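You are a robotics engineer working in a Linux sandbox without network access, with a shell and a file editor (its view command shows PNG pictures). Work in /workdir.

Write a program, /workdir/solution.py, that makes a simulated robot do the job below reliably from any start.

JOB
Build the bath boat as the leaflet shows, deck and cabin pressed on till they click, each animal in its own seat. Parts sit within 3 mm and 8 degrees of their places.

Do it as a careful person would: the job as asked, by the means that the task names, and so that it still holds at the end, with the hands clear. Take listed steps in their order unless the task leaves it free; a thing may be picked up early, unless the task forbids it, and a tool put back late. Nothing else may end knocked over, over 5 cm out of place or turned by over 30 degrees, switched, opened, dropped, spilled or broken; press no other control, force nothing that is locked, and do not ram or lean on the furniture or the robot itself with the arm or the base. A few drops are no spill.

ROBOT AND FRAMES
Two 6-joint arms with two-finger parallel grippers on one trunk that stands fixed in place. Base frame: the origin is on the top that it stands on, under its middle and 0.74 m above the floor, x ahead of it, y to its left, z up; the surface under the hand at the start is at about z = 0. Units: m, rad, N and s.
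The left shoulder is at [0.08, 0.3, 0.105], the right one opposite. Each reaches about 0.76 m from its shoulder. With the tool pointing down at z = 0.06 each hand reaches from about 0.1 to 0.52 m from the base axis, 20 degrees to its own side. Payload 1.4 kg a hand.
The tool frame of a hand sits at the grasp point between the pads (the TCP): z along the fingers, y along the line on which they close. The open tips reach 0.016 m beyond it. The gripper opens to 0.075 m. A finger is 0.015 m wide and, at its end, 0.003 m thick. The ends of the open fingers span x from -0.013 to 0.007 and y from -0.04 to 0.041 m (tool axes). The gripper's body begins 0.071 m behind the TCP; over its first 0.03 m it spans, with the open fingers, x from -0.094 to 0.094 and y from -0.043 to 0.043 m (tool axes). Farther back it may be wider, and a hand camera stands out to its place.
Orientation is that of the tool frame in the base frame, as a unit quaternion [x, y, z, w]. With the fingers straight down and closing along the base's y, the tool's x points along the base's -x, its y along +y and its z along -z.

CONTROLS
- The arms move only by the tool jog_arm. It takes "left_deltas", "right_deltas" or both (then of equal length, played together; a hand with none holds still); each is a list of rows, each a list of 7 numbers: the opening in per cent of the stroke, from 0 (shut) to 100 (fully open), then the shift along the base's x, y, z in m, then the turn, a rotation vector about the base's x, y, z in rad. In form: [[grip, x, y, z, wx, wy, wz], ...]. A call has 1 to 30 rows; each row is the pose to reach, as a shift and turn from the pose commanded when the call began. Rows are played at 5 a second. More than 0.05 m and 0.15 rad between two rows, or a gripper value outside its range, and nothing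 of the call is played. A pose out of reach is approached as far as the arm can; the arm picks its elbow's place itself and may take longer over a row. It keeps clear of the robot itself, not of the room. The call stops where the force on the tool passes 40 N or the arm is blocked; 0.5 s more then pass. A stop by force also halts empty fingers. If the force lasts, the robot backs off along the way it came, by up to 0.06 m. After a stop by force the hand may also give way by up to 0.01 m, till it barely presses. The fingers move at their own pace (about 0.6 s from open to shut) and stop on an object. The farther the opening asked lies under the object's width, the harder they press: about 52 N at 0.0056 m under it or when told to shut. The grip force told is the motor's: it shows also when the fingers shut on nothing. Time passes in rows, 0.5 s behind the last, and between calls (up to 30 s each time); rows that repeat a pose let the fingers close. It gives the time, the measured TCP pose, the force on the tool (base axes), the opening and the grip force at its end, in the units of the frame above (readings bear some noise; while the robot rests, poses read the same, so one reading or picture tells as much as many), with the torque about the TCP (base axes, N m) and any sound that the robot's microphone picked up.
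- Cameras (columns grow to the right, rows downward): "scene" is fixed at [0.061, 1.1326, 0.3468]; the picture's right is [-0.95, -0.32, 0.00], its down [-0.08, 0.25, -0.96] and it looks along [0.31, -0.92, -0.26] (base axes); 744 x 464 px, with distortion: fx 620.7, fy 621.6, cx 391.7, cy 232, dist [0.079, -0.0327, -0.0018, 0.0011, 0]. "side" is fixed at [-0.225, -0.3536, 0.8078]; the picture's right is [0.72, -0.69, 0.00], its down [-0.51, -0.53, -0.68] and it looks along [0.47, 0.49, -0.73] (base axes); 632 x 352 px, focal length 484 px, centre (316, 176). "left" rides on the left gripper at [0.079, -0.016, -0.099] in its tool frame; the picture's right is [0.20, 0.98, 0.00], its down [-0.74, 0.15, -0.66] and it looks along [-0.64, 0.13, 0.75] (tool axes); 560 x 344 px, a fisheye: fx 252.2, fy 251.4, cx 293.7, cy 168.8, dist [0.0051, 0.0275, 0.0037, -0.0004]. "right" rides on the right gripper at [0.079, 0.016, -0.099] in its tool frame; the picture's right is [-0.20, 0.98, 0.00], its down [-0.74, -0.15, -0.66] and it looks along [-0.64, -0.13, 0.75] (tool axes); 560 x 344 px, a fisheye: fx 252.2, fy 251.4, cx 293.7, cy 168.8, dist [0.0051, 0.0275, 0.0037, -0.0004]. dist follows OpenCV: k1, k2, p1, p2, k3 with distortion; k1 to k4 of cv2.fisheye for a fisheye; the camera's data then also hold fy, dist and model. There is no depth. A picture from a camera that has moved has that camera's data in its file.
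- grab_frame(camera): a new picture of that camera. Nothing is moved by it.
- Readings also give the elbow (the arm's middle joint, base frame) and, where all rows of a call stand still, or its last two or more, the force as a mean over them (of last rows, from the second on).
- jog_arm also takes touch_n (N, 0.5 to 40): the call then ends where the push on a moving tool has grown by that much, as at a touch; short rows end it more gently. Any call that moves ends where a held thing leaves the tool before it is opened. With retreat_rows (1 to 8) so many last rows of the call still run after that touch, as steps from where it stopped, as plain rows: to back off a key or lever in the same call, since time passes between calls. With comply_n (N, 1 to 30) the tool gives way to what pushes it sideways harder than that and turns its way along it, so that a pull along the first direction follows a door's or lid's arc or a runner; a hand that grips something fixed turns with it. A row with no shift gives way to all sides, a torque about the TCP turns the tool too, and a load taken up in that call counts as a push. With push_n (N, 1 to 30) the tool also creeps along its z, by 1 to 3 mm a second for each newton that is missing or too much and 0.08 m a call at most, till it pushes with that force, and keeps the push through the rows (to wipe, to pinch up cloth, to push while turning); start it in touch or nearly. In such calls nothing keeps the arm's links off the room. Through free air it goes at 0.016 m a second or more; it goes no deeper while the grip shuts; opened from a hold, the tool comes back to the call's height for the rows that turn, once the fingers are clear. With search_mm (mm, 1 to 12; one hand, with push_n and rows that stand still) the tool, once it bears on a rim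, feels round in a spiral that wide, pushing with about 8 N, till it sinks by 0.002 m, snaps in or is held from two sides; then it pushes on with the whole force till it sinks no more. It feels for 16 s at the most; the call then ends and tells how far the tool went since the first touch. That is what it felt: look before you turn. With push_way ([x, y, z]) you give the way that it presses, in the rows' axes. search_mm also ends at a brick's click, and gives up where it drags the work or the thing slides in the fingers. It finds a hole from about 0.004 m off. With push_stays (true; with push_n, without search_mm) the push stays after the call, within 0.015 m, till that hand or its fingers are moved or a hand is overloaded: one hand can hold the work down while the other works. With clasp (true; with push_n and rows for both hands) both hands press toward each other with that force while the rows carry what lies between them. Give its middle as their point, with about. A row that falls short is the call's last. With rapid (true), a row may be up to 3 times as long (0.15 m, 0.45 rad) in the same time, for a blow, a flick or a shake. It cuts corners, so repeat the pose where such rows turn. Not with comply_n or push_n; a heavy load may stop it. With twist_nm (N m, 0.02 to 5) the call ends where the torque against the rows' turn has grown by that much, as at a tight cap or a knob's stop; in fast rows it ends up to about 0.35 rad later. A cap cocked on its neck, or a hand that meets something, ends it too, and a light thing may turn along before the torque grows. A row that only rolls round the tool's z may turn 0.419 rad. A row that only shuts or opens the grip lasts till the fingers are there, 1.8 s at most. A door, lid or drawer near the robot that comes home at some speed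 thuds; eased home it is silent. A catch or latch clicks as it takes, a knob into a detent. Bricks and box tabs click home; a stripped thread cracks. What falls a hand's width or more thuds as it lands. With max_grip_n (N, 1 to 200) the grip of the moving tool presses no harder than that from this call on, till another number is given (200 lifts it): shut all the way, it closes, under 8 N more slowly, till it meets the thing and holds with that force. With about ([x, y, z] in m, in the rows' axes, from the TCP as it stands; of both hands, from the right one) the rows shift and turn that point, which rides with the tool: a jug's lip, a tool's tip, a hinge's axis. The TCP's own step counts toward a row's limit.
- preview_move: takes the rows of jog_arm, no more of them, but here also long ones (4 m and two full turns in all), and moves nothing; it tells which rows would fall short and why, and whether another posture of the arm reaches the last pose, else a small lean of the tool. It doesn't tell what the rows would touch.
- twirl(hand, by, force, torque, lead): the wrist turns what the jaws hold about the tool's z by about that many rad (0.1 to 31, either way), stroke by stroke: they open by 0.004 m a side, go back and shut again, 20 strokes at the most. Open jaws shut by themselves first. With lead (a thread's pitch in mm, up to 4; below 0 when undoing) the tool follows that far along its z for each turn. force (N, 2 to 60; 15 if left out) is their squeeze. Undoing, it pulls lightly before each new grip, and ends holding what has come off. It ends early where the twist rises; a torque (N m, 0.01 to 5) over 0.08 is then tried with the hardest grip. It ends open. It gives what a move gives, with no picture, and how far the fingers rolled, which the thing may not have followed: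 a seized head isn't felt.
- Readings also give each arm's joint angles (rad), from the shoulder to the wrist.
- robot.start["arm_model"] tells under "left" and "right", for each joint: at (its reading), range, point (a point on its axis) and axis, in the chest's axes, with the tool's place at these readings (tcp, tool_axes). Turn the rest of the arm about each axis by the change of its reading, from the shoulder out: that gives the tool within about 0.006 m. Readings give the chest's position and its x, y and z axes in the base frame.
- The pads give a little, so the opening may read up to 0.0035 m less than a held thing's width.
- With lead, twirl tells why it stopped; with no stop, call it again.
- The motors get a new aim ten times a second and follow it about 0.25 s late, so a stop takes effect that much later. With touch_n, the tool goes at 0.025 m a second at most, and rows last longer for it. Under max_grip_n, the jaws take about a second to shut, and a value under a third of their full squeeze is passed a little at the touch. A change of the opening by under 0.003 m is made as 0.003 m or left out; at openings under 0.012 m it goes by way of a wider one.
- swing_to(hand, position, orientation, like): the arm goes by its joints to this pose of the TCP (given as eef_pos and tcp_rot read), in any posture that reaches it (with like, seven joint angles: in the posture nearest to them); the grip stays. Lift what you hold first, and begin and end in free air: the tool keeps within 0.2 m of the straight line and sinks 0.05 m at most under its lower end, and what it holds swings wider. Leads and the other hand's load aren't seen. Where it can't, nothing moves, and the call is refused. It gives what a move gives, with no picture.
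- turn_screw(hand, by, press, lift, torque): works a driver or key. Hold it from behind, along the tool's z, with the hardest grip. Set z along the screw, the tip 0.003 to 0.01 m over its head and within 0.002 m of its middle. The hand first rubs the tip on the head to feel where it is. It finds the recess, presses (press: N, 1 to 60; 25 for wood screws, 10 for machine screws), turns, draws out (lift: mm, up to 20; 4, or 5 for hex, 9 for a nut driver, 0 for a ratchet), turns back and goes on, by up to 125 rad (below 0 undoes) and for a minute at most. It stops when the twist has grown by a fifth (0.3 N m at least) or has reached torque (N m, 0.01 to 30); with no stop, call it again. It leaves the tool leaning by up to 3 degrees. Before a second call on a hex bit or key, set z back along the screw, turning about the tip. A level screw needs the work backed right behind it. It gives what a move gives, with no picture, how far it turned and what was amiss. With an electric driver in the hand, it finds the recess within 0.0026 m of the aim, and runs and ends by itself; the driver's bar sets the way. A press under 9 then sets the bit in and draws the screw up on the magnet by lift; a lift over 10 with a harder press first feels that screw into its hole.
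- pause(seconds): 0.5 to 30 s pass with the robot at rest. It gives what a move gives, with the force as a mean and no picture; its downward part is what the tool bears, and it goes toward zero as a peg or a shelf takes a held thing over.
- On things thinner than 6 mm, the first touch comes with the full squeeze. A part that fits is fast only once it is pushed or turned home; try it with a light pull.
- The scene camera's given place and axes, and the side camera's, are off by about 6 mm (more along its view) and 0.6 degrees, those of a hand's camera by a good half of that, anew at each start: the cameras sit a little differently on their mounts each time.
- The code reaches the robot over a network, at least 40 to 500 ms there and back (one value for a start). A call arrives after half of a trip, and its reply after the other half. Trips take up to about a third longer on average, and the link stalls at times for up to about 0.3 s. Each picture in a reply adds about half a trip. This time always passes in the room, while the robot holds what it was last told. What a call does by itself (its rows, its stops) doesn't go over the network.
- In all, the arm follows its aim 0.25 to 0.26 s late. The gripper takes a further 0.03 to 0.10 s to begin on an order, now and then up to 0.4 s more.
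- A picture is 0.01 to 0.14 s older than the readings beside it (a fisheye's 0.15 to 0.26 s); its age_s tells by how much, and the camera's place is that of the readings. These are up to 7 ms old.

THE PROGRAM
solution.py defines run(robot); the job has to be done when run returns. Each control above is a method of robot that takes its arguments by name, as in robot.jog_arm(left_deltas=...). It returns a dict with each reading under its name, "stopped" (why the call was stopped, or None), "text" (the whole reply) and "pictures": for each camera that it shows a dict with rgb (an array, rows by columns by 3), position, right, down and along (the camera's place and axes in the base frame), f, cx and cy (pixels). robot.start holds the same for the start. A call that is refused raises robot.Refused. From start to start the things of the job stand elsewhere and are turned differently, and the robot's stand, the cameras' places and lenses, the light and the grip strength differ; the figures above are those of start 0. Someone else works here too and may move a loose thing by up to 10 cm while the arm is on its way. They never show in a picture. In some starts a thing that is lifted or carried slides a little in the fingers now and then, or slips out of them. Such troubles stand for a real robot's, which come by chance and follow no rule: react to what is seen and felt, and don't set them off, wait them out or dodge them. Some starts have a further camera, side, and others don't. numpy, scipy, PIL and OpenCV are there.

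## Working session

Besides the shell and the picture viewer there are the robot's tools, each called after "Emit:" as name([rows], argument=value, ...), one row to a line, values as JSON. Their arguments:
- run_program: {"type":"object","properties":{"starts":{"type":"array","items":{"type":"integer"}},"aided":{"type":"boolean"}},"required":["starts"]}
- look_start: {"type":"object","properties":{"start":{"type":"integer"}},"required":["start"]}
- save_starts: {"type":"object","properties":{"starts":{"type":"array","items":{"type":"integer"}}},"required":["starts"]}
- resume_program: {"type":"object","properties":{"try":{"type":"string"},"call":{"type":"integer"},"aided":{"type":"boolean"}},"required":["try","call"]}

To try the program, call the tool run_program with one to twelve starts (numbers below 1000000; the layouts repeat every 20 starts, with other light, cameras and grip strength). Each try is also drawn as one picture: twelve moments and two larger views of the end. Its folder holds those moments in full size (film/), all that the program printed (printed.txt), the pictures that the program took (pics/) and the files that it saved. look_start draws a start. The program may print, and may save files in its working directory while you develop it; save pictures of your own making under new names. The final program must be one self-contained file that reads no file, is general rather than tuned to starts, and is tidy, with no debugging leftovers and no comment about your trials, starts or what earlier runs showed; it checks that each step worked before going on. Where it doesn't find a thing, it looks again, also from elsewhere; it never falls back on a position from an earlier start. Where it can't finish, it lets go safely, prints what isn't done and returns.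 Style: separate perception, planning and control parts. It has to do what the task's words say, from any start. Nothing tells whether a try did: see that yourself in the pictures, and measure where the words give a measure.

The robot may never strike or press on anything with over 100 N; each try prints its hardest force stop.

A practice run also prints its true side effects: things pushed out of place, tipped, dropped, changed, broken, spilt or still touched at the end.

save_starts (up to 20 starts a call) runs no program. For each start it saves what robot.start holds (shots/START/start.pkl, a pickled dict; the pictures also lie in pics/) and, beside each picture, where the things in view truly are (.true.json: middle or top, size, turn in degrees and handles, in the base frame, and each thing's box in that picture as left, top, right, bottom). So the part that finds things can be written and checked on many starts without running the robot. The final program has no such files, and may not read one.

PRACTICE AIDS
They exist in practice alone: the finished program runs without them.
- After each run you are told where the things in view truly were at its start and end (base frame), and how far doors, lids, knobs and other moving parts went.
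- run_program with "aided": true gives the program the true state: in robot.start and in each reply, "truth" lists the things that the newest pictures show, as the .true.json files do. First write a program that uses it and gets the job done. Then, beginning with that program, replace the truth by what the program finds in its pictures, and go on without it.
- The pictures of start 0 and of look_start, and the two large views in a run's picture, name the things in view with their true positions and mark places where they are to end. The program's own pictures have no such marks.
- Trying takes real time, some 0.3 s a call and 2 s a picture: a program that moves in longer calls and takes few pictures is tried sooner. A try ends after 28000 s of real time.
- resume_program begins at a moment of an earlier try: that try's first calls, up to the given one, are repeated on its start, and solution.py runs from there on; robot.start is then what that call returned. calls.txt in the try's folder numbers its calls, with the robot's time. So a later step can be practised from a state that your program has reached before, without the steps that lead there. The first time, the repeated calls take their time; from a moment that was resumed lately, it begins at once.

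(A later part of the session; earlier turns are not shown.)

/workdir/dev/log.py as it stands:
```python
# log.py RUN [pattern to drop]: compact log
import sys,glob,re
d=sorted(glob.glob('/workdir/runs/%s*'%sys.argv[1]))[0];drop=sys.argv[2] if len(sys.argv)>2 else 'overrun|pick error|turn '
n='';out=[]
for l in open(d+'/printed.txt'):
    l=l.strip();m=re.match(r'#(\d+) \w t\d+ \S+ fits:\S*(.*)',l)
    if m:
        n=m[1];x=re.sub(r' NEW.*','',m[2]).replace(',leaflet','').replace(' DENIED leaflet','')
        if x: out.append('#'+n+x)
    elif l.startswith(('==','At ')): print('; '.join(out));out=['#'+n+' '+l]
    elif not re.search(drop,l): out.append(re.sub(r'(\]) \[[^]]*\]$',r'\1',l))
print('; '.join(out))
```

```bash
cd /workdir; wc -l src/*; ls runs; cd dev; python3 log.py 014 | tail -120
```

```text
    13 src/00_header.py
   116 src/10_maths.py
   261 src/20_mesh.py
   115 src/22_shapes.py
   109 src/24_robot.py
    39 src/26_job.py
    28 src/28_palette.py
   199 src/30_view.py
   159 src/32_belief.py
   191 src/34_fit.py
   145 src/35_detect.py
   401 src/36_world.py
   153 src/40_room.py
    84 src/42_grasps.py
   217 src/44_hops.py
    89 src/46_scout.py
   140 src/50_driver.py
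   226 src/52_skills.py
   112 src/60_job.py
  2797 total
002_start0
003_start13
004_start13
005_start13
005_start19
006_start8
007_start0
007_start15
008_start0
009_start0
010_start18
011_start18
012_start18
013_start18
013_start9
014_start18
#14 DENIED hood; berth 9.1 600 [6.4 7.8 7.9]
#21 == hull NONE
#21 == ballast l w17 tilt0 r0.41 c0.4; width 0.0172 0.017; in hand [-0.6 0.1 1.5 | -0.5 -0.4 0.2]; hover [0.6 -0.3 3.6 | -0.2 0.1 -0.1]; enter [-0.9 -1.7 0.3 | -0.0 0.5 -0.2] 4.8; hover [-0.6 -0.9 4.1 | 0.0 0.0 -0.1]; hover [-0.3 -1.0 2.2 | -0.2 0.1 -0.3]; hover [0.1 -0.8 3.4 | -0.0 -0.0 -0.1]; enter [1.1 -0.0 -5.0 | 0.2 -0.0 0.1] 0.8; home -2 [0.9 0.2 -0.3 | 0.4 0.0 0.0] 3.12; seated True [1.4 0.3 -0.5 | -0.6 0.8 -0.2]
#57 == wheel l w42 tilt0 r0.17 c0.1; width 0.0409 0.042; in hand [1.4 0.1 0.4 | -0.3 -0.2 -0.1]; hover [0.2 -0.6 2.7 | -0.2 0.2 -0.1]; enter [0.7 -0.1 -4.8 | 0.0 -0.2 -0.0] 1.37; home -2 [0.2 -0.1 0.7 | 0.0 -0.1 0.1] 3.19; seated True [-0.1 -0.6 1.0 | -0.1 0.2 -0.1]
#81 == deck l w39 tilt0 r0.30 c0.1; width 0.0391 0.0394; in hand [-0.2 0.2 0.5 | -0.2 -0.1 0.2]; hover [0.7 -0.2 2.9 | 0.2 -0.2 -0.4]; enter [-0.2 0.1 -3.0 | 0.0 0.1 -0.4] 2.55; home -2 [0.1 0.5 2.0 | 0.2 0.1 0.1] 3.65; home -6 [0.2 0.4 1.6 | 0.3 0.2 0.2] 9.34; home -10 [0.1 0.4 1.3 | 0.4 0.3 0.1] 12.02; home -14 [0.0 0.2 1.1 | 0.5 0.2 0.1] 14.79; home -18 [0.3 -0.2 -0.4 | 0.7 0.2 0.0] 16.14 snap; seated True [-0.9 -0.4 0.9 | 0.1 -0.1 -0.0]
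#109 == hood r w52 tilt0 r0.19 c3.4 via(0.26,-0.07); #115 DENIED hood; #117 DENIED hood
#117 At the hood: the hood isn't seen where it was.
#117 == hood r w52 tilt10 r0.19 c3.8 via(0.29,-0.10); #123 DENIED hood
#123 At the hood: the hood lies otherwise than planned for.
#123 == hood r w52 tilt0 r0.17 c2.6 via(0.29,-0.10); width 0.0512 0.0518; in hand [0.0 -1.0 0.0 | -0.0 -0.1 -0.0]; put [1.5 1.9 0.6 | 0.5 -0.1 -0.3] 2.62
#144 == hood l w52 tilt0 r0.46 c0.5; width 0.0512 0.0518; in hand [0.0 1.3 0.9 | -0.1 0.5 -0.1]; shift hood 3.3 0.63 0.68 [-0.7 -0.4 1.1 | 0.3 1.1 0.5]; hover [0.5 0.8 3.0 | 0.2 -0.2 0.0]; hover [0.4 0.4 4.5 | 0.1 0.0 -0.1]; enter [-0.2 -1.9 0.5 | -0.1 0.1 -0.2] 5.58; hover [-0.3 -0.1 3.9 | -0.1 -0.1 -0.3]; enter [0.1 0.2 -5.5 | -0.0 -0.1 0.0] 1.12; home -2 [0.0 -0.3 0.8 | -0.1 0.1 0.1] 5.48; seated True [0.1 -0.2 1.0 | -0.4 0.0 -0.1]
#181 == cabin r w48 tilt30 r0.35 c1.6; width 0.047 0.047799999999999995; in hand [-1.3 -0.1 0.1 | 0.0 0.1 0.1]; hover [0.4 -0.5 -0.7 | -0.1 -0.4 -0.1]; enter [0.2 -0.3 -7.4 | 0.1 -0.4 -0.1] 1.3; home -2 [0.2 0.2 1.4 | 0.2 0.2 -0.1] 2.86; home -6 [0.2 0.6 1.1 | 0.3 0.4 -0.1] 3.35; home -10 [0.0 0.6 2.1 | 0.6 0.9 -0.0] 4.35; home -14 [-0.1 0.6 1.8 | 0.6 1.1 -0.0] 4.87; home -18 [0.0 0.4 1.5 | 0.7 1.5 -0.1] 5.74; home -22 [0.0 0.6 1.1 | 0.8 1.7 -0.0] 6.77; home -26 [-0.4 0.5 0.8 | 0.8 1.9 -0.0] 7.86; home -30 [-0.6 0.5 0.7 | 0.9 2.2 -0.0] 8.27; home -34 [-0.8 0.7 0.6 | 1.0 2.6 -0.0] 9.34; home -38 [-1.0 0.7 0.5 | 1.0 3.0 0.0] 10.3; home -42 [-1.7 0.7 0.4 | 1.0 3.2 0.1] 10.88; home -46 [-1.8 1.3 0.3 | 1.0 3.6 0.1] 11.95; hover [1.5 -2.4 1.1 | -0.3 -0.4 -0.1]; hover [-0.2 -0.6 0.4 | 0.3 -0.3 -0.1]; enter [0.7 -0.4 -5.7 | -0.1 -0.1 -0.0] 0.74; home -2 [-0.1 0.7 1.5 | 0.1 0.4 0.0] 2.56; home -6 [-0.1 0.8 1.2 | 0.2 0.6 0.0] 3.62; home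 -10 [-0.2 0.8 1.7 | 0.3 1.0 0.0] 3.93; home -14 [0.0 0.9 1.9 | 0.5 1.3 0.0] 4.71; home -18 [-0.0 1.0 1.6 | 0.5 1.5 0.0] 4.65; home -22 [-0.0 1.1 1.4 | 0.7 1.9 0.0] 6.47; home -26 [-0.0 1.1 1.2 | 0.8 2.1 0.0] 6.51; home -30 [-0.4 1.0 1.0 | 0.8 2.4 0.1] 7.86; home -34 [-0.5 1.0 0.7 | 0.9 2.6 0.1] 7.94; home -38 [-0.7 1.1 0.6 | 0.9 3.0 0.1] 7.86; home -42 [-0.9 1.2 0.6 | 1.0 3.4 0.1] 10.41; home -46 [-1.5 1.3 0.4 | 1.0 3.7 0.1] 11.13; hover [1.1 -1.2 0.5 | -0.1 -0.1 -0.1]; hover [0.1 -0.8 3.3 | 0.3 -0.2 -0.1]; enter [-0.3 -0.6 -1.3 | 0.1 0.0 -0.0] 2.32; hover [2.5 -1.2 2.3 | -0.3 -0.2 0.1]; hover [-0.1 -0.1 1.9 | 0.0 -0.1 0.1]; enter [-0.5 -0.1 -3.9 | 0.2 -0.1 -0.3] 1.75; home -2 [0.2 0.4 1.2 | 0.1 0.0 -0.2] 2.13; home -6 [0.0 0.2 1.0 | 0.3 0.4 -0.2] 2.74; home -10 [-0.1 0.2 1.2 | 0.4 0.7 -0.2] 3.78; home -14 [-0.2 0.1 2.0 | 0.6 1.2 -0.2] 4.69; home -18 [-0.2 0.3 1.7 | 0.6 1.3 -0.2] 5.31; home -22 [-0.3 0.3 1.5 | 0.7 1.7 -0.2] 5.9; home -26 [-0.5 -0.1 0.9 | 0.7 1.9 -0.1] 6.95; home -30 [-0.5 0.0 0.6 | 0.7 2.3 -0.1] 7.5; home -34 [-0.8 -0.0 0.4 | 0.8 2.5 -0.1] 8.63; home -38 [-0.9 0.1 0.3 | 1.0 2.9 -0.1] 8.12; home -42 [-1.1 0.2 0.3 | 1.1 3.3 -0.1] 9.95; home -46 [-1.6 0.5 0.1 | 1.1 3.5 -0.0] 10.49; hover [1.9 -0.2 2.0 | -0.1 -0.2 -0.1]; hover [-0.7 -1.1 2.8 | 0.1 -0.1 0.1]; hover [0.5 -0.4 2.7 | 0.0 -0.2 -0.3]; enter [0.3 -0.8 -1.1 | 0.3 0.1 -0.3] 2.45; hover [-0.8 -0.9 5.9 | 0.2 0.5 0.2]; hover [-0.6 -0.3 3.0 | 0.2 -0.0 -0.2]; enter [-0.7 0.3 -2.1 | 0.3 0.1 -0.2] 1.81; hover [0.2 -1.9 2.6 | -0.0 0.1 0.3]; hover [0.4 -0.8 3.2 | 0.1 -0.3 -0.1]; hover [-0.3 -0.5 3.7 | 0.2 0.1 -0.0]; enter [-0.6 -0.1 -0.7 | 0.2 0.2 -0.0] 2.54; hover [-1.7 1.1 2.5 | 0.1 0.2 0.0]; hover [-1.4 -0.2 5.5 | 0.2 0.4 0.1]; hover [-0.6 -0.6 3.2 | 0.2 0.0 -0.1]; enter [-0.1 0.1 -0.9 | 0.3 0.1 -0.2] 2.62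; hover [-0.0 -2.0 2.5 | -0.0 -0.1 0.2]; hover [0.4 -1.5 2.1 | 0.1 -0.2 -0.2]; hover [-0.4 -0.8 3.7 | -0.1 0.1 0.2]; enter [-0.9 -0.2 -2.8 | 0.2 0.3 -0.1] 1.84; home -2 [-0.8 0.1 1.6 | 0.1 0.5 -0.0] 2.48; home -6 [-0.8 0.2 1.5 | 0.2 0.8 -0.1] 3.14; home -10 [-1.1 -0.0 2.1 | 0.3 1.2 -0.0] 3.5; home -14 [-1.1 0.1 2.2 | 0.4 1.4 -0.0] 4.33; home -18 [-1.3 -0.1 2.2 | 0.4 1.7 0.0] 5.27; home -22 [-1.4 -0.2 1.9 | 0.6 2.1 0.0] 6.04; home -26 [-1.5 -0.2 1.5 | 0.8 2.5 0.1] 6.77; home -30 [-1.8 -0.2 1.3 | 0.9 2.7 0.1] 7.26; home -34 [-2.0 -0.3 1.2 | 1.0 3.0 0.1] 7.96; home -38 [-2.4 -0.4 1.1 | 1.1 3.4 0.1] 9.12; home -42 [-2.6 -0.1 1.0 | 1.0 3.7 0.2] 9.7; home -46 [-3.1 -0.3 0.8 | 1.1 4.0 0.2] 10.81; hover [2.1 -1.3 1.4 | -0.1 0.0 -0.1]; hover [1.7 -1.1 3.3 | 0.1 -0.1 0.2]
#348 At the cabin: a pose is out of reach.
#348 == cabin r w48 tilt33 r0.55 c2.4 via(0.26,-0.07); put [0.3 0.0 1.0 | 0.3 -0.3 -0.1] 1.69
#359 == cabin l w48 tilt0 r0.42 c0.1; width 0.047 0.047799999999999995; in hand [0.0 -0.2 -0.4 | -0.0 0.4 0.3]; hover [-0.7 -0.8 1.5 | -0.2 0.3 -0.0]; hover [-0.6 -1.9 1.2 | -0.3 0.1 -0.3]; hover [-0.1 -0.7 2.9 | -0.2 0.2 0.1]; enter [0.2 -0.2 -5.3 | -0.4 0.3 -0.0] 1.01; home -2 [-0.1 0.2 1.8 | -0.2 0.4 0.1] 6.24; home -6 [-0.1 0.4 1.5 | 0.0 0.6 0.1] 8.88; home -10 [0.4 0.4 1.0 | 0.7 0.7 -0.3] 12.1; home -14 [-0.6 0.7 1.1 | 1.1 0.8 -0.2] 14.87; home -18 [-0.9 0.8 0.9 | 1.2 0.8 -0.2] 17.7; home -22 [-0.3 0.7 0.8 | 1.5 0.8 -0.4] 19.81; home -26 [-0.6 0.9 0.7 | 1.8 0.7 -0.4] 21.16; home -30 [-0.5 0.9 -0.0 | 2.1 0.7 -0.5] 24.29; home -34 [-1.4 0.1 -1.4 | 2.1 1.1 -0.5] 25.88; home -38 [-2.1 -0.6 -3.7 | 2.1 1.4 -0.7] 27.16; home -42 [-2.3 -0.5 -4.6 | 2.1 1.5 -0.7] 29.8; home -46 [-2.5 -0.3 -4.8 | 2.3 1.6 -0.8] 32.17; shift cabin 7.0 0.53 0.53 [-0.3 -0.8 -0.0 | -1.7 0.6 -0.1]; shift cabin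 5.1 0.49 0.49 [-0.4 -0.7 0.1 | -1.6 0.7 0.0]; hover [0.5 -0.0 2.9 | -0.3 0.2 0.0]; shift cabin 4.6 0.48 0.48 [-0.4 -0.7 0.1 | -1.6 0.6 0.0]; enter [-0.4 0.2 -5.0 | 0.1 0.3 -0.0] 1.32; home -2 [-0.8 0.6 1.7 | 0.3 0.7 -0.2] 5.09; home -6 [-1.1 0.8 1.5 | 0.5 1.0 -0.3] 8.52; home -10 [-1.7 1.1 0.9 | 0.7 1.1 -0.2] 12.44; home -14 [-1.4 1.1 0.6 | 0.9 1.3 -0.4] 14.35; home -18 [-1.2 1.4 0.3 | 1.5 1.2 -0.5] 16.27; home -22 [-0.9 1.2 0.1 | 1.8 1.2 -0.5] 18.94; home -26 [-1.1 0.9 -0.5 | 1.8 1.3 -0.5] 22.12 snap; seated True [-0.4 0.5 0.7 | -0.0 0.2 -0.1]
#416 == roof l w54 tilt0 r0.42 c0.2; recovered roof [0.9 -12.6 -0.8 | -0.0 0.0 -1.4]; #419 DENIED wheel; #421 DENIED wheel; #423 LOST hull; width 0.0529 0.0536; in hand [-1.1 0.0 -0.4 | 0.3 -0.6 -0.0]
#428 At the roof: the hull isn't seen where it was.
#433 == roof l w54 tilt1 r0.28 c0.1; hover [0.7 -0.9 2.5 | -0.0 -0.1 0.3]; hover [0.7 0.9 4.0 | 0.2 -0.3 -0.1]; hover [0.1 -0.4 2.3 | -0.1 -0.1 -0.0]; enter [-0.1 -0.2 -5.0 | -0.1 0.0 -0.1] 1.74; home -2 [-0.1 0.6 1.1 | 0.1 0.2 -0.1] 4.95; seated True [0.0 0.0 0.8 | 0.1 -0.7 -0.2]
#453 == aft funnel l w18 tilt10 r0.42 c0.1; width 0.0162 0.0185; in hand [-0.5 -0.3 1.2 | -0.3 -0.3 1.0]; hover [-0.7 0.1 2.1 | -0.1 -0.0 -0.2]; enter [-0.0 -0.3 -3.1 | -0.4 -0.0 0.3] 1.52; home -2 [0.4 0.3 1.6 | -0.4 -0.1 0.3] 3.41; seated True [0.3 0.5 1.7 | -0.2 0.4 0.0]
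#477 == fore funnel l w18 tilt10 r0.28 c0.1; width 0.0166 0.0185; in hand [-0.2 -0.3 -0.5 | 0.2 -0.3 -0.3]; hover [-0.8 -0.1 2.9 | 0.1 0.4 -0.2]; enter [-0.4 -0.2 -4.7 | -0.1 0.1 -0.1] 1.31; home -2 [0.2 0.3 1.6 | -0.4 0.1 -0.1] 3.58; seated True [-0.1 0.3 1.4 | -0.6 -0.1 0.0]
#501 == mast l w18 tilt20 r0.48 c3.5 via(0.08,0.11); width 0.0168 0.0176; in hand [0.3 -0.1 1.0 | -0.0 -0.1 -0.5]; put [0.1 -1.3 0.2 | -0.1 -0.2 0.2] 6.38
#523 == mast l w7 tilt10 r0.19 c0.9; #531 DENIED mast LOST mast
#531 At the mast: the mast isn't seen where it was.; #551 LOST hull
#611 == mast NONE
#611 At the mast: no grasp is in reach.
#611 == mast NONE
#611 At the mast: no grasp is in reach.
#611 == mast NONE
#611 At the mast: no grasp is in reach.
#611 == mast NONE
#611 At the mast: no grasp is in reach.
#611 == mast NONE
#611 At the mast: no grasp is in reach.
#611 == mast NONE
#611 At the mast: no grasp is in reach.
#611 == mast NONE
#611 At the mast: no grasp is in reach.
#611 == mast NONE
#611 At the mast: no grasp is in reach.
#611 == mast NONE
#611 At the mast: no grasp is in reach.
#611 == mast NONE
#611 At the mast: no grasp is in reach.
#611 == mast NONE
#611 At the mast: no grasp is in reach.; Not done: mast, lifebuoy, lion, giraffe, fox; cpu 213.960181985 calls 638
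```

```bash
cd /workdir; cat src/44_hops.py src/42_grasps.py
```

```text
# ======================================================================================
# Planning: how a part gets to its seat
# ======================================================================================

LIFT = 0.012  # how far a part is raised from the table, or stays above its entry, in transit
STANDOFF = 0.012  # how far from a part the fingertips wait
HOP_COST = 2.0


def seat_of(world, part):
    return world.parts[part.design.base].frame @ shift(*np.array(part.design.seat) * MM)


def seat_error(world, part):
    """The step from a part's seat to the part, in the seat's axes, its symmetry allowed for."""
    local, turns = invert(seat_of(world, part)) @ part.frame, part.design.turns
    yaw = wrap(heading(local) * turns) / turns if turns else 0
    return difference(local, pose(rot_z(heading(local) - yaw)))


def sits_well(world, part):
    """Whether a part is at its seat, as far as it can be told."""
    error = seat_error(world, part)
    doubt = np.diag(world.belief.doubt(part.jacobian_against(part.parent)))
    return (norm(error[:3]) < 2.2 * MM + math.sqrt(doubt[:3].max()) / 2
            and norm(error[3:]) < 5 * DEG + math.sqrt(doubt[3:].max()))


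def raised(frames, height):
    return shift(z=height) @ frames


def backed(tools, distance):
    return pose(tools[..., :3, :3], tools[..., :3, 3] - tools[..., :3, 2] * np.asarray(distance)[..., None])


def strain(joints):
    """How awkward postures are; infinite for those that are out of bounds."""
    room = np.minimum(joints - SAFE_LOW, SAFE_HIGH - joints)
    cost = np.sum(np.maximum(1 - room / [0.3, 0.3, 0.35, 0.1, 0.4, 0.3], 0) ** 2, -1)
    cost += 0.05 * joints[..., 5] ** 2 + 0.3 * (joints[..., 4] - np.pi / 2) ** 2
    return np.where(np.all(room > 0, -1), cost, np.inf)


class Station:
    """A place where a part is picked up or put down, and what each grasp would cost there."""

    def __init__(self, world, part, frame, lift=LIFT, slack=PICK_SLACK, care=1.0):
        self.world, self.part, self.frame = world, part, frame
        self.lift, self.slack, self.care = lift, slack, care
        self.grasps = grasps_of(part.design)

    def postures(self, arm, chosen):
        """The joints at the grasp, at the lift and at the standoff, for a frame or a stack of them."""
        tools = self.frame[..., None, :, :] @ self.grasps.tools[chosen]
        standoffs = self.grasps.depths[chosen] + 2 * STANDOFF
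        return arm.joints_for(np.array([tools, raised(tools, self.lift), backed(tools, standoffs)]))

    def reach_costs(self, arm, chosen):
        upward = (self.frame[..., None, 2:3, :3] @ self.grasps.tools[chosen, :3, 2:3])[..., 0, 0]
        return strain(self.postures(arm, chosen)).max(0) + 2.5 * self.care * (1 + upward)

    def costs(self, arm, chosen=None):
        """The cost of every grasp, or of the chosen ones, with all that stands around."""
        costs = np.full(len(self.grasps.tools), np.inf)
        chosen = np.arange(len(costs)) if chosen is None else chosen
        costs[chosen] = self.reach_costs(arm, chosen)
        for width in np.unique(self.grasps.widths[np.isfinite(costs)]):
            same = np.flatnonzero(np.isfinite(costs) & (self.grasps.widths == width))
            room = Room(self.world, arm, min(width + self.slack, STROKE), without=[self.part, *self.world.arms.values()])
            for postures in self.postures(arm, same):
                open_still = np.isfinite(costs[same])
                gaps = room.clearance(postures[open_still])
                costs[same[open_still]] += np.where(gaps > 0.6 * MM, np.maximum(1 - gaps / (5 * MM), 0) ** 2 / 2, np.inf)
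        return costs


def seat_station(world, part):
    return Station(world, part, seat_of(world, part), part.design.entry * MM + 2 * LIFT, RELEASE_SLACK, care=2.0)


@dataclasses.dataclass
class Hop:
    """One pick and place. The two grasps differ by a turn of the part that changes nothing."""

    arm: ArmModel
    pick: int
    place: int
    site: np.ndarray  # where the part is put on the table, or None for its seat
    cost: float


def best_hop(grasps, arm, pick_costs, place_costs, site=None):
    least = np.full(grasps.families.max() + 1, np.inf)
    np.minimum.at(least, grasps.families, place_costs)
    totals = pick_costs + least[grasps.families] + grasps.costs
    pick = np.argmin(totals)
    place = np.argmin(np.where(grasps.families == grasps.families[pick], place_costs, np.inf))
    return Hop(arm, pick, place, site, totals[pick])


def free_sites(world, part, spacing=0.03):
    """Upright poses on the table that leave room around a part, and how cramped each is."""
    x, y = np.meshgrid(np.arange(-0.1, 0.6, spacing), np.arange(-0.7, 0.7, spacing))
    spots = np.c_[x.ravel(), y.ravel(), np.zeros(x.size)]
    spots = spots[world.table.inside(spots) > 0.06]
    turns = np.arange(0, 360 // (part.design.turns or 360), 30) * DEG
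    sites = pose(rot_z(turns), spots[:, None]).reshape(-1, 4, 4)
    outline = part.mesh.corners * [1, 1, 0] + UP * 0.006
    outline = outline[np.unique(np.argmax(outline @ rot_z(np.arange(16) * np.pi / 8)[:, 0].T, 0))]
    outline = np.concatenate([np.linspace(a, outline.mean(0), 3) for a in outline])
    points = carry(sites, outline)
    bodies = [(thing.mesh, thing.frame) for thing in world.things if thing is not part]
    bodies += [(LINKS[0], arm.links[0]) for arm in world.arms.values()] + [(POST, np.eye(4))]
    gaps = np.min([gaps_to(*body, points, 0, 0.07) for body in bodies] + [world.table.inside(points).min(1) - 0.02], 0)
    return sites[gaps > 0.022], (0.07 - gaps[gaps > 0.022]) * 15


def kindred(grasps, costs, most=25):
    """The grasps of the families that cost least."""
    order = np.argsort(costs + grasps.costs)[:np.isfinite(costs).sum()]
    families = list(dict.fromkeys(grasps.families[order]))
    families = families[:most // 2] + families[most // 2::max(2 * len(families) // most, 1)]
    return np.flatnonzero(np.isin(grasps.families, families))


def pick_costs(world, part, dislike):
    """For each arm, what each grasp costs as the part stands; in a hand, only its grasp counts."""
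    if not part.held:
        return {arm: Station(world, part, part.frame).costs(arm) + dislike for arm in world.arms.values()}
    gaps = grasps_of(part.design).gaps_from(invert(part.local))
    return {arm: np.where((gaps == gaps.min()) & (arm is part.parent), 0, np.inf) for arm in world.arms.values()}


def plan_hop(world, part, dislike=0.0):
    """The next hop on the cheapest way to a part's seat, straight or by way of the table."""
    grasps, arms = grasps_of(part.design), world.arms.values()
    picks = pick_costs(world, part, dislike)
    seats = {arm: seat_station(world, part).costs(arm) + dislike for arm in arms}
    best = min((best_hop(grasps, arm, picks[arm], seats[arm]) for arm in arms), key=lambda hop: hop.cost)
    least = sum(min(np.min(costs[arm] + grasps.costs) for arm in arms) for costs in (picks, seats))
    if best.cost <= least + HOP_COST:
        return best if np.isfinite(best.cost) else None
    sites, crowding = free_sites(world, part)
    ends = [{arm: (costs[arm], kindred(grasps, costs[arm])) for arm in arms} for costs in (picks, seats)]
    hopes = HOP_COST + crowding + sum(hopes_at(Station(world, part, sites), end) for end in ends)
    for k in np.argsort(hopes)[:12]:
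        if hopes[k] >= best.cost:
            break
        station = Station(world, part, sites[k])
        there, onward = (min((best_hop(grasps, arm, costs, station.costs(arm, chosen), sites[k])
                              for arm, (costs, chosen) in end.items()), key=lambda hop: hop.cost) for end in ends)
        there.cost += onward.cost + HOP_COST + crowding[k]
        best = min(best, there, key=lambda hop: hop.cost)
    return best if np.isfinite(best.cost) else None


def hopes_at(stations, end):
    """For a stack of sites, the least that a hop between each and one end can cost."""
    grasps, hopes = stations.grasps, np.full(len(stations.frame), np.inf)
    for arm, (costs, chosen) in end.items():
        for family in np.unique(grasps.families[chosen]):
            members = np.flatnonzero(grasps.families == family)
            here = stations.reach_costs(arm, members).min(1)
            hopes = np.minimum(hopes, here + np.min(costs[members] + grasps.costs[members]))
    return hopes


def nominal_frame(design):
    """Where a part belongs, in the hull's frame."""
    if design.base is None:
        return np.eye(4)
    base = next(other for other in STEPS if other.name == design.base)
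    return nominal_frame(base) @ shift(*np.array(design.seat) * MM)


def build_costs(world, berths):
    """Roughly what it would cost to build the boat, for each of a stack of hull poses."""
    total = np.zeros(len(berths))
    hindrances = [(POST, np.eye(4))] + [(SHOULDER_SPACE, arm.links[0]) for arm in world.arms.values()]
    hindrances += [(LEAFLET.mesh, world.leaflet.frame)] * world.leaflet.found
    for part in world.parts.values():
        if part.loose and part.design.base:
            grasps, seats = grasps_of(part.design), berths @ nominal_frame(part.design)
            plain = np.flatnonzero((grasps.costs < 0.05) | (grasps.costs == grasps.costs.min()))
            plain = plain[np.isin(grasps.kinds[plain, 1], (-30, 0, 30)) & (grasps.kinds[plain, 3] % 45 == 0)]
            picks = {arm: np.full(len(grasps.costs), np.inf) for arm in world.arms.values()}
            for arm, costs in picks.items():
                costs[plain] = Station(world, part, part.frame).reach_costs(arm, plain)
            station = Station(world, part, seats, care=2.0)
            straight = hopes_at(station, {arm: (costs, plain) for arm, costs in picks.items()})
            seating = hopes_at(station, {arm: (np.zeros(len(costs)), plain) for arm, costs in picks.items()})
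            picking = min(3, *(costs.min() for costs in picks.values()))
            total += np.minimum(np.minimum(straight, picking + HOP_COST + seating), 15)
            for mesh, frame in hindrances:
                total += 40 * (0.14 - gaps_to(mesh, frame, seats[:, None, :3, 3] + 0.06 * UP, 0, 0.14))
    return total


def plan_berth(world, hull, dislike=0.0):
    """A hop that takes the hull to where the boat is clearly easier to build, or None."""
    grasps, picks = grasps_of(hull.design), pick_costs(world, hull, dislike)
    sites, crowding = free_sites(world, hull)
    end = {arm: (costs, kindred(grasps, costs)) for arm, costs in picks.items()}
    moving = hopes_at(Station(world, hull, sites), end) + crowding
    fair = np.flatnonzero(np.isfinite(moving))
    fair = RANDOM.permutation(fair)[:600]
    totals = build_costs(world, sites[fair]) + moving[fair]
    staying = np.inf if hull.held else build_costs(world, hull.frame[None])[0]
    note("berth", round(staying, 1), len(fair), np.sort(totals)[:3].round(1))
    for k in fair[np.argsort(totals)[:min(20, np.sum(totals < staying - 3 * HOP_COST))]]:
        station = Station(world, hull, sites[k])
        hop = min((best_hop(grasps, arm, costs, station.costs(arm, chosen), sites[k])
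                   for arm, (costs, chosen) in end.items()), key=lambda hop: hop.cost)
        if np.isfinite(hop.cost):
            return hop
    return None
# ======================================================================================
# Planning: grasps
# ======================================================================================


@dataclasses.dataclass
class Pinch:
    """Two opposite faces of a part that the pads can hold. Lengths are in mm."""

    at: tuple  # the point between the pads
    width: float
    ways: tuple  # the headings (degrees) of the line along which the fingers may close
    depths: tuple  # how far the fingertips may go past that point, the best first
    cost: float = 0.0


ACROSS, ALONG, ANY_WAY = (90, 270), (0, 180), tuple(range(0, 360, 15))
ANIMAL_PINCHES = [Pinch((0, 0, 15), 23.6, ANY_WAY, (5, 2)), Pinch((0, 0, 35.7), 24.1, ANY_WAY, (7,), 1.5)]
FUNNEL_PINCHES = [Pinch((0, 0, 29), 18.5, ANY_WAY, (10, 5)), Pinch((0, 0, 16), 17.5, ANY_WAY, (5,), 0.3)]
PINCHES = {
    "hull": [Pinch((9.1, 0, 8), 24.5, ACROSS, (2.5,)), Pinch((9.1, 0, 8), 50, ALONG, (2.5,), 0.3)],
    "ballast": [Pinch((0, 0, 11), 17, ACROSS, (3, 1), 0.1), Pinch((0, 0, 11), 43.2, ALONG, (3, 1), 0.4)],
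    "wheel": [Pinch((0, 0, 37), 42, ACROSS, (6, 3))]
    + [Pinch((0, s * 31, 22.5), 11.8, ALONG, (6,), 1.0) for s in BOTH],
    "deck": [Pinch((-22, 0, 15), 39.4, ACROSS, (4,)), Pinch((-38.2, 0, 15), 51.6, ALONG, (4,), 0.4)]
    + [Pinch((x, y, 13), 30.6, ANY_WAY, (2.5,), 1.2 + x / 50) for x, y in SEATS.values()],
    "hood": [Pinch((0, y, 9), 51.8, ALONG, (6, 3), abs(y) / 30) for y in (0, -25, 25)],
    "cabin": [Pinch((0, 0, 24), 47.8, ACROSS, (8, 3)), Pinch((0, 0, 24), 59.8, ALONG, (8, 3), 0.2)],
    "roof": [Pinch((x, 0, 8.7), 53.6, ACROSS, (5,), abs(x) / 20) for x in (0, -20, 20)]
    + [Pinch((0, y, 8.7), 67.8, ALONG, (5,), 0.6 + abs(y) / 20) for y in (0, -15, 15)]
    + [Pinch((s * 22.1, 0, 18), 9.6, ANY_WAY, (5, 2), 1.5) for s in BOTH],
    "aft funnel": FUNNEL_PINCHES,
    "fore funnel": FUNNEL_PINCHES,
    "mast": [Pinch((0, 0, 8), 17.6, ANY_WAY, (4,)), Pinch((0, 0, 43), 6.8, ANY_WAY, (6,), 0.2),
             Pinch((0, 0, 28), 6.8, ANY_WAY, (6,), 0.2)],
    "lifebuoy": [Pinch((0, 0, 5), 31.6, ANY_WAY, (3, 1.5, 0))],
    "lion": ANIMAL_PINCHES,
    "giraffe": ANIMAL_PINCHES[:1] + [Pinch((0, 0, 57.6), 24.1, ANY_WAY, (7,), 1.5)],
    "fox": ANIMAL_PINCHES,
}
PICK_SLACK, RELEASE_SLACK = 0.011, 0.005  # how much wider than a part the fingers open


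class Grasps:
    """All the ways to hold a part: tool poses in its frame, with their widths and costs.

    Grasps that the part's symmetry makes alike share a family. A grasp's depth is how far the
    fingers reach past the part's near end.
    """

    def __init__(self, design):
        self.pinches = PINCHES[design.name]
        tools, widths, costs, kinds = [], [], [], []
        for number, pinch in enumerate(self.pinches):
            period = 360 if any(pinch.at[:2]) else 360 // (design.turns or 360)
            for way, lean, depth in itertools.product(pinch.ways, range(-180, 180, 10), pinch.depths):
                turn = rot_z((way - 90) * DEG) @ rot_y(lean * DEG) @ DOWN
                lowest = min(turn[2, 2] * depth - 6 * abs(turn[2, 0]), -depth)
                at = (pinch.at - UP * (lowest + depth)) * MM
                tools.append(pose(turn, at) @ shift(z=depth * MM - FINGER_TIP))
                widths.append(pinch.width * MM)
                costs.append(pinch.cost + 0.06 * (pinch.depths[0] - depth))
                kinds.append((number, lean, depth, way % period))
        tools, widths = np.array(tools), np.array(widths)
        fitting = np.zeros(len(tools), bool)
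        for width in np.unique(widths):
            same, probes = widths == width, np.r_[finger_probes(width + 4 * MM), PALM_PROBES]
            fitting[same] = design.mesh.distance(carry(tools[same], probes[:, :3])).min(1) > 0
        self.tools, self.widths, self.costs = tools[fitting], widths[fitting], np.array(costs)[fitting]
        self.kinds = np.array(kinds)[fitting]
        self.families = np.unique(self.kinds, axis=0, return_inverse=True)[1].ravel()
        points = carry(invert(self.tools), load_probes(design.mesh)[:, :3])
        ahead = (np.abs(points[..., 0] + 0.005) < 0.03) & (np.abs(points[..., 1]) < self.widths[:, None] / 2 + 0.02)
        self.depths = FINGER_TIP - np.where(ahead, points[..., 2], 0.01).min(1)

    def pinch_of(self, index):
        return self.pinches[int(self.kinds[index, 0])]

    def gaps_from(self, tool):
        """How unlike a tool pose each grasp is; a centimetre counts as much as 0.2 rad."""
        return norm(difference(self.tools, tool) * [20, 20, 20, 1, 1, 1])


grasps_of = functools.cache(Grasps)
```

```bash
cd /workdir; cat src/52_skills.py src/60_job.py
```

```text
# ======================================================================================
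# Control: looking, picking and placing
# ======================================================================================


class Worker:
    """The skills of the two hands, each checked by their cameras."""

    def __init__(self, robot):
        self.world = World(robot.start)
        self.driver, self.scout = Driver(robot, self.world), Scout(self.world)
        for name, picture in sorted(robot.start["pictures"].items(), key=lambda item: item[0] in SIDES):
            self.scout.take_in(self.world.observe(name, picture))

    def look(self, arm):
        look = self.driver.look(arm.side)
        self.scout.take_in(look)
        return look

    def sight(self, arm, thing, surely=False):
        """Look, and make sure that a thing is not gone, or even that some of it is seen."""
        seen = any(other.root is thing.root for other in self.look(arm).fits)
        if not thing.root.found or surely and not seen:
            self.scout.renew(thing.frame[:3, 3])
            raise Setback(f"the {thing.name} isn't seen where it was")

    def visit(self, views):
        """Take a picture from the best of the views that can be got to."""
        for _, arm, joints in views[:6]:
            if self.driver.travel(arm, joints, SAFE_HEIGHT):
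                return self.look(arm)
        return None

    def survey(self, wanted, most=30):
        """Look over the table until the wanted parts are found or nothing is left to see."""
        for _ in range(most):
            if all(part.found for part in wanted):
                return
            views = self.scout.next_views()
            if not views or views[0][0] < 4 or self.visit(views) is None:
                return

    def examine(self, parts):
        """Take a picture of some parts from a new side."""
        points = np.array([carry(part.frame, part.mesh.middle) for part in parts])
        return self.visit(self.scout.views_of(points, np.ones(len(points))))

    def fold(self, arm, other_links):
        """Put an arm out of the other one's way."""
        room = Room(self.world, arm, arm.width, without=self.world.things)
        room.avoid(other_links)
        if np.min(arm.sign * arm.links[3:, 1, 3]) < 0.2 or room.clearance(arm.joints[None])[0] < 0.02:
            for joints in waiting_postures(self.world, arm, other_links)[:40:5]:
                if self.driver.travel(arm, joints, SAFE_HEIGHT):
                    return

    def reach(self, arm, tool, floor):
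        goal = arm.joints_for(tool)
        if np.isnan(goal).any():
            raise Setback("a pose is out of reach")
        self.fold(self.world.other(arm), arm.links_at(goal))
        if not self.driver.travel(arm, goal, floor):
            raise Setback(f"the {arm.side} arm finds no way")

    def withdraw(self, arm):
        """Get some room: lift a load straight up, or draw empty fingers back."""
        way = UP if arm.held else -arm.frame[:3, 2]
        distance = Room.as_it_is(self.world, arm).way_out(arm.frame, way, LIFT)
        if distance > 0:
            self.driver.glide(arm, shift(*way * distance) @ arm.frame)

    def pick(self, part, hop):
        arm, driver, grasps = hop.arm, self.driver, grasps_of(part.design)
        depth, width, planned = grasps.depths[hop.pick], grasps.widths[hop.pick], part.frame

        def tool(back=0.0):
            return backed(part.frame @ grasps.tools[hop.pick], back)

        driver.set_fingers(arm, width + PICK_SLACK)
        self.reach(arm, tool(depth + 2 * STANDOFF), TALLEST_PART + 0.01)
        self.sight(arm, part)
        for back in (depth + STANDOFF, 0, 0, 0):
            moved = difference(part.frame, planned)
            if norm(moved[:3]) > 0.02 or norm(moved[3:]) > 0.35:
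                raise Setback(f"the {part.name} lies otherwise than planned for")
            driver.approach(arm, tool(max(back, depth) + STANDOFF), tool(back), max(depth + 3 * MM - back, 0))
            self.sight(arm, part, surely=back > 0)
            error = np.abs(difference(tool(), arm.frame).reshape(2, 3) @ arm.frame[:3, :3])
            note("pick error", show6(error.ravel()))
            if np.all(error < [(2 * MM, 2.5 * MM, 1.7 * MM), (3 * DEG,) * 3]):
                break
        if norm(error[0]) > 4 * MM:
            raise Setback(f"the fingers don't get to the {part.name}")
        driver.set_fingers(arm, 0)
        note("width", arm.width, width)
        if not -4.5 * MM < arm.width - width < 2 * MM:
            part.loosen(part.play(5, 10))
            driver.set_fingers(arm, width + PICK_SLACK)
            raise Setback(f"the fingers missed the {part.name}")
        self._take_hold(arm, part, grasps.pinch_of(hop.pick), grasps.tools[hop.pick])
        self.withdraw(arm)
        self.look(arm)
        note("in hand", show6(difference(invert(part.local), grasps.tools[hop.pick])))

    @staticmethod
    def _take_hold(arm, part, pinch, grasp):
        """Let a part ride on a hand whose pads have centred it and squared its faces."""
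        point, closing = carry(part.frame, np.array(pinch.at) * MM), arm.frame[:3, 1]
        about_point = lever(arm.frame[:3, :3], part.frame[:3, 3] - point)
        part.loosen(about_point @ spread((0.4, 3, 0.3), (1.5, 0.7, 3)) @ about_point.T)
        part.hand_to(arm, 0)
        part.touched, arm.held, arm.grip = False, part, arm.width
        skew = np.cross(part.frame[:3, :3] @ grasp[:3, 1], closing)
        axes = [unit(np.cross(part.frame[:3, 2], closing))] + [part.frame[:3, 2]] * (pinch.ways != ANY_WAY)
        part.constrain(arm, np.array([np.r_[closing, np.cross(point - part.frame[:3, 3], closing)]]
                                     + [np.r_[0, 0, 0, axis] for axis in axes]),
                       np.r_[closing @ (arm.frame[:3, 3] - point), np.array(axes) @ skew],
                       [0.3 * MM] + [1.2 * DEG] * len(axes))

    def let_go(self, arm, parent):
        """Open as widely as there is room, and draw back."""
        part, arm.held = arm.held, None
        part.hand_to(parent, spread((0.6, 0.6, 1.2), 1.5))
        for slack in (PICK_SLACK, 0.008, RELEASE_SLACK):
            width = np.clip(arm.grip + slack + 1 * MM, 0.013, STROKE)
            if Room(self.world, arm, width, without=[part]).clearance(arm.joints[None])[0] > 2.5 * MM:
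                break
        self.driver.set_fingers(arm, width)
        self.withdraw(arm)

    def put_down(self, part, hop):
        arm, driver, grasps = hop.arm, self.driver, grasps_of(part.design)
        site = hop.site @ grasps.tools[hop.place] @ invert(grasps.tools[hop.pick])

        def tool(height):
            return raised(site, height) @ invert(part.local)

        self.reach(arm, tool(2 * LIFT), 0)
        self.look(arm)
        driver.approach(arm, tool(2 * LIFT), tool(LIFT))
        driver.approach(arm, tool(LIFT), tool(1 * MM), learn=False)
        driver.carry_on(arm, tool(1 * MM), tool(-2.5 * MM))
        note("put", show6(difference(part.frame, site)), driver.push_on(arm))
        self.let_go(arm, None)
        part.lay(1, 2)
        self.sight(arm, part)


class Seating:
    """Gets a held part into its seat: lines it up by sight, and tries again where it meets a rim."""

    TRIES = 10

    def __init__(self, worker, part, hop):
        self.worker, self.world, self.driver = worker, worker.world, worker.driver
        self.part, self.arm, self.entry = part, hop.arm, part.design.entry * MM
        self.base = self.world.parts[part.design.base]
        self.boat, tools = self.base.root, grasps_of(part.design).tools
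        self.turn = tools[hop.place] @ invert(tools[hop.pick])
        self.aside = np.zeros(2)  # a deliberate offset, to feel for the way in
        self.clear = self.entry + max(Room.as_it_is(self.world, self.arm).way_out(self.tool(self.entry), UP, 6 * MM), 6 * MM)

    def tool(self, height):
        """The tool pose at which the part is that high over its seat."""
        return seat_of(self.world, self.part) @ shift(*self.aside, height) @ self.turn @ invert(self.part.local)

    def offset(self):
        return difference(invert(seat_of(self.world, self.part)) @ self.part.frame, shift(*self.aside) @ self.turn)

    def carry_out(self):
        worker, arm, planned = self.worker, self.arm, self.boat.frame
        worker.reach(arm, self.tool(self.clear + LIFT), 0)
        worker.sight(arm, self.boat, surely=True)
        if norm(difference(self.boat.frame, planned) * [1, 1, 1, 0.1, 0.1, 0.1]) > 0.02:
            raise Setback("the boat has moved")
        self.driver.approach(arm, self.tool(self.clear + LIFT), self.tool(self.clear))
        for attempt in range(self.TRIES):
            self.aside = max(attempt - 2, 0) ** 0.5 * 0.6 * MM * rot_z(2.4 * attempt)[:2, 0]
            self._line_up()
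            if self._enter() and self._go_home():
                return self._leave()
            worker.withdraw(arm)
            self.boat.lay(0.5, 0.5)
            if attempt % 4 == 1:
                worker.examine([self.part])
        raise Setback(f"the {self.part.name} doesn't go in")

    def _approach(self, height, learn):
        self.driver.approach(self.arm, self.tool(self.clear + LIFT), self.tool(height), self.clear - height, learn)

    def _line_up(self):
        self.worker.sight(self.arm, self.boat)
        for _ in range(4):
            self._approach(self.entry + 3 * MM, learn=True)
            self.worker.sight(self.arm, self.boat)
            note("hover", show6(self.offset() - np.eye(6)[2] * self.entry), show6(np.sqrt(np.diag(self.world.belief.doubt(self.part.jacobian_against(self.base))))))
            if norm(self.offset()[:2]) < 0.9 * MM and norm(self.offset()[3:]) < 1.2 * DEG:
                return

    def _enter(self):
        """Lower the part a little way in, and tell whether it went."""
        self.boat.touched, self.driver.heard = True, ""
        self._approach(self.entry - 1 * MM, learn=False)
        self.driver.carry_on(self.arm, self.tool(self.entry - 1 * MM), self.tool(self.entry - 5 * MM))
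        self.worker.sight(self.arm, self.boat)
        note("enter", show6(self.offset() - np.eye(6)[2] * self.entry), self.driver.push_on(self.arm))
        sunk = self.entry - self.offset()[2]
        return sunk > (1.3 if self.entry < 6 * MM else 2.2) * MM and norm(self.offset()[:2]) < 4 * MM

    def _go_home(self):
        """Lower the part to its seat; press one that has a catch until it is heard to click."""
        heights = np.r_[self.entry - 5 * MM, np.arange(-2, -50, -4) * MM]
        for start, end in zip(heights, heights[1:]):
            self.driver.carry_on(self.arm, self.tool(start), self.tool(end))
            note("home", round(end / MM), show6(self.offset()), self.driver.push_on(self.arm), self.driver.heard)
            if not self.part.design.clicks or any(sound in self.driver.heard for sound in ("snap", "click")):
                return True
            if self.driver.push_on(self.arm) > 31:
                break
        self.driver.relax(self.arm)
        return False

    def _leave(self):
        self.driver.relax(self.arm)
        self.worker.let_go(self.arm, self.base)
        self.boat.lay(0.7, 0.5)
# ======================================================================================
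# The job
# ======================================================================================


class Builder:
    """Goes through the leaflet's steps, and takes up again whatever goes wrong."""

    PATIENCE = 12  # how many setbacks one step may have

    def __init__(self, robot):
        self.worker = Worker(robot)
        self.world, self.driver = self.worker.world, self.worker.driver
        self.hull = self.world.parts["hull"]
        self.done = set()
        self.setbacks = dict.fromkeys(self.world.parts.values(), 0)
        self.dislikes = {part: np.zeros(len(grasps_of(part.design).tools)) for part in self.setbacks}
        self.hop = None

    @property
    def undone(self):
        return [part for part in self.world.parts.values() if part not in self.done]

    def build(self):
        while self.undone and self.setbacks[self.undone[0]] < self.PATIENCE:
            part, self.hop = self.undone[0], None
            try:
                self._advance(part)
            except Setback as setback:
                print(f"At the {part.name}: {setback}.")
                self.setbacks[part] += 1
                self._recover(part)
        for arm in self.world.arms.values():
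            self.worker.fold(arm, self.world.other(arm).links)

    def _advance(self, part):
        """Make one hop with a part."""
        if part is self.hull:
            self.worker.survey(self.world.parts.values())
        self._find([self.hull, part])
        plan = plan_berth if part is self.hull else plan_hop
        self.hop = hop = plan(self.world, part, self.dislikes[part])
        note("==", part.name, hop_text(self.world, part, hop))
        if hop is None and part is self.hull:
            return self.done.add(part)
        if hop is None:
            raise Setback("no grasp is in reach")
        if not part.held:
            self.worker.pick(part, hop)
        if hop.site is not None:
            self.worker.put_down(part, hop)
            if part is self.hull:
                self.done.add(part)
        else:
            Seating(self.worker, part, hop).carry_out()
            self._verify(part, hop.arm)

    def _find(self, parts):
        for _ in range(3):
            self.worker.survey(parts)
            lost = [part for part in parts if not part.found]
            if not lost:
                return
            self.world.toppled = True
            self.worker.scout.renew()
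        raise Setback(f"the {lost[0].name} isn't to be seen")

    def _verify(self, part, arm):
        """See that a part that has been let go sits as it should."""
        seen = part in self.worker.look(arm).fits
        note("seated", seen, show6(seat_error(self.world, part)))
        for _ in range(3):
            if seen and sits_well(self.world, part):
                axes = lever(seat_of(self.world, part)[:3, :3].T, np.zeros(3))[:5]
                part.constrain(part.parent, axes, -seat_error(self.world, part)[:5], [0.7 * MM] * 3 + [0.7 * DEG] * 2)
                return self.done.add(part)
            part.loosen(spread(1.5, 3))
            look = self.worker.examine([part])
            seen = look is not None and part in look.fits
            note("seated", seen, show6(seat_error(self.world, part)))
        part.hand_to(None, 0)
        if not seen:
            part.lose()
            self.worker.scout.renew(part.frame[:3, 3])
        raise Setback(f"the {part.name} doesn't sit right")

    def _recover(self, part):
        """Bring the hands into the open, with what they still hold."""
        if self.hop is not None:
            grasps = grasps_of(part.design)
            self.dislikes[part] += 0.4 * np.exp(-grasps.gaps_from(grasps.tools[self.hop.pick]) / 0.4)
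        for arm in self.world.arms.values():
            try:
                self.driver.relax(arm)
            except Setback:
                pass
            if arm.held and arm.width < arm.grip - 3 * MM:
                arm.held.lose()
                arm.held, self.world.toppled = None, True
                self.worker.scout.renew(arm.frame[:3, 3])
            try:
                self.worker.withdraw(arm)
            except Setback:
                pass
        if self.hull.touched:
            self.hull.lay(2, 2)


def run(robot):
    builder = Builder(robot)
    builder.build()
    print("Not done: " + ", ".join(part.name for part in builder.undone) if builder.undone else "The boat is built.")
```

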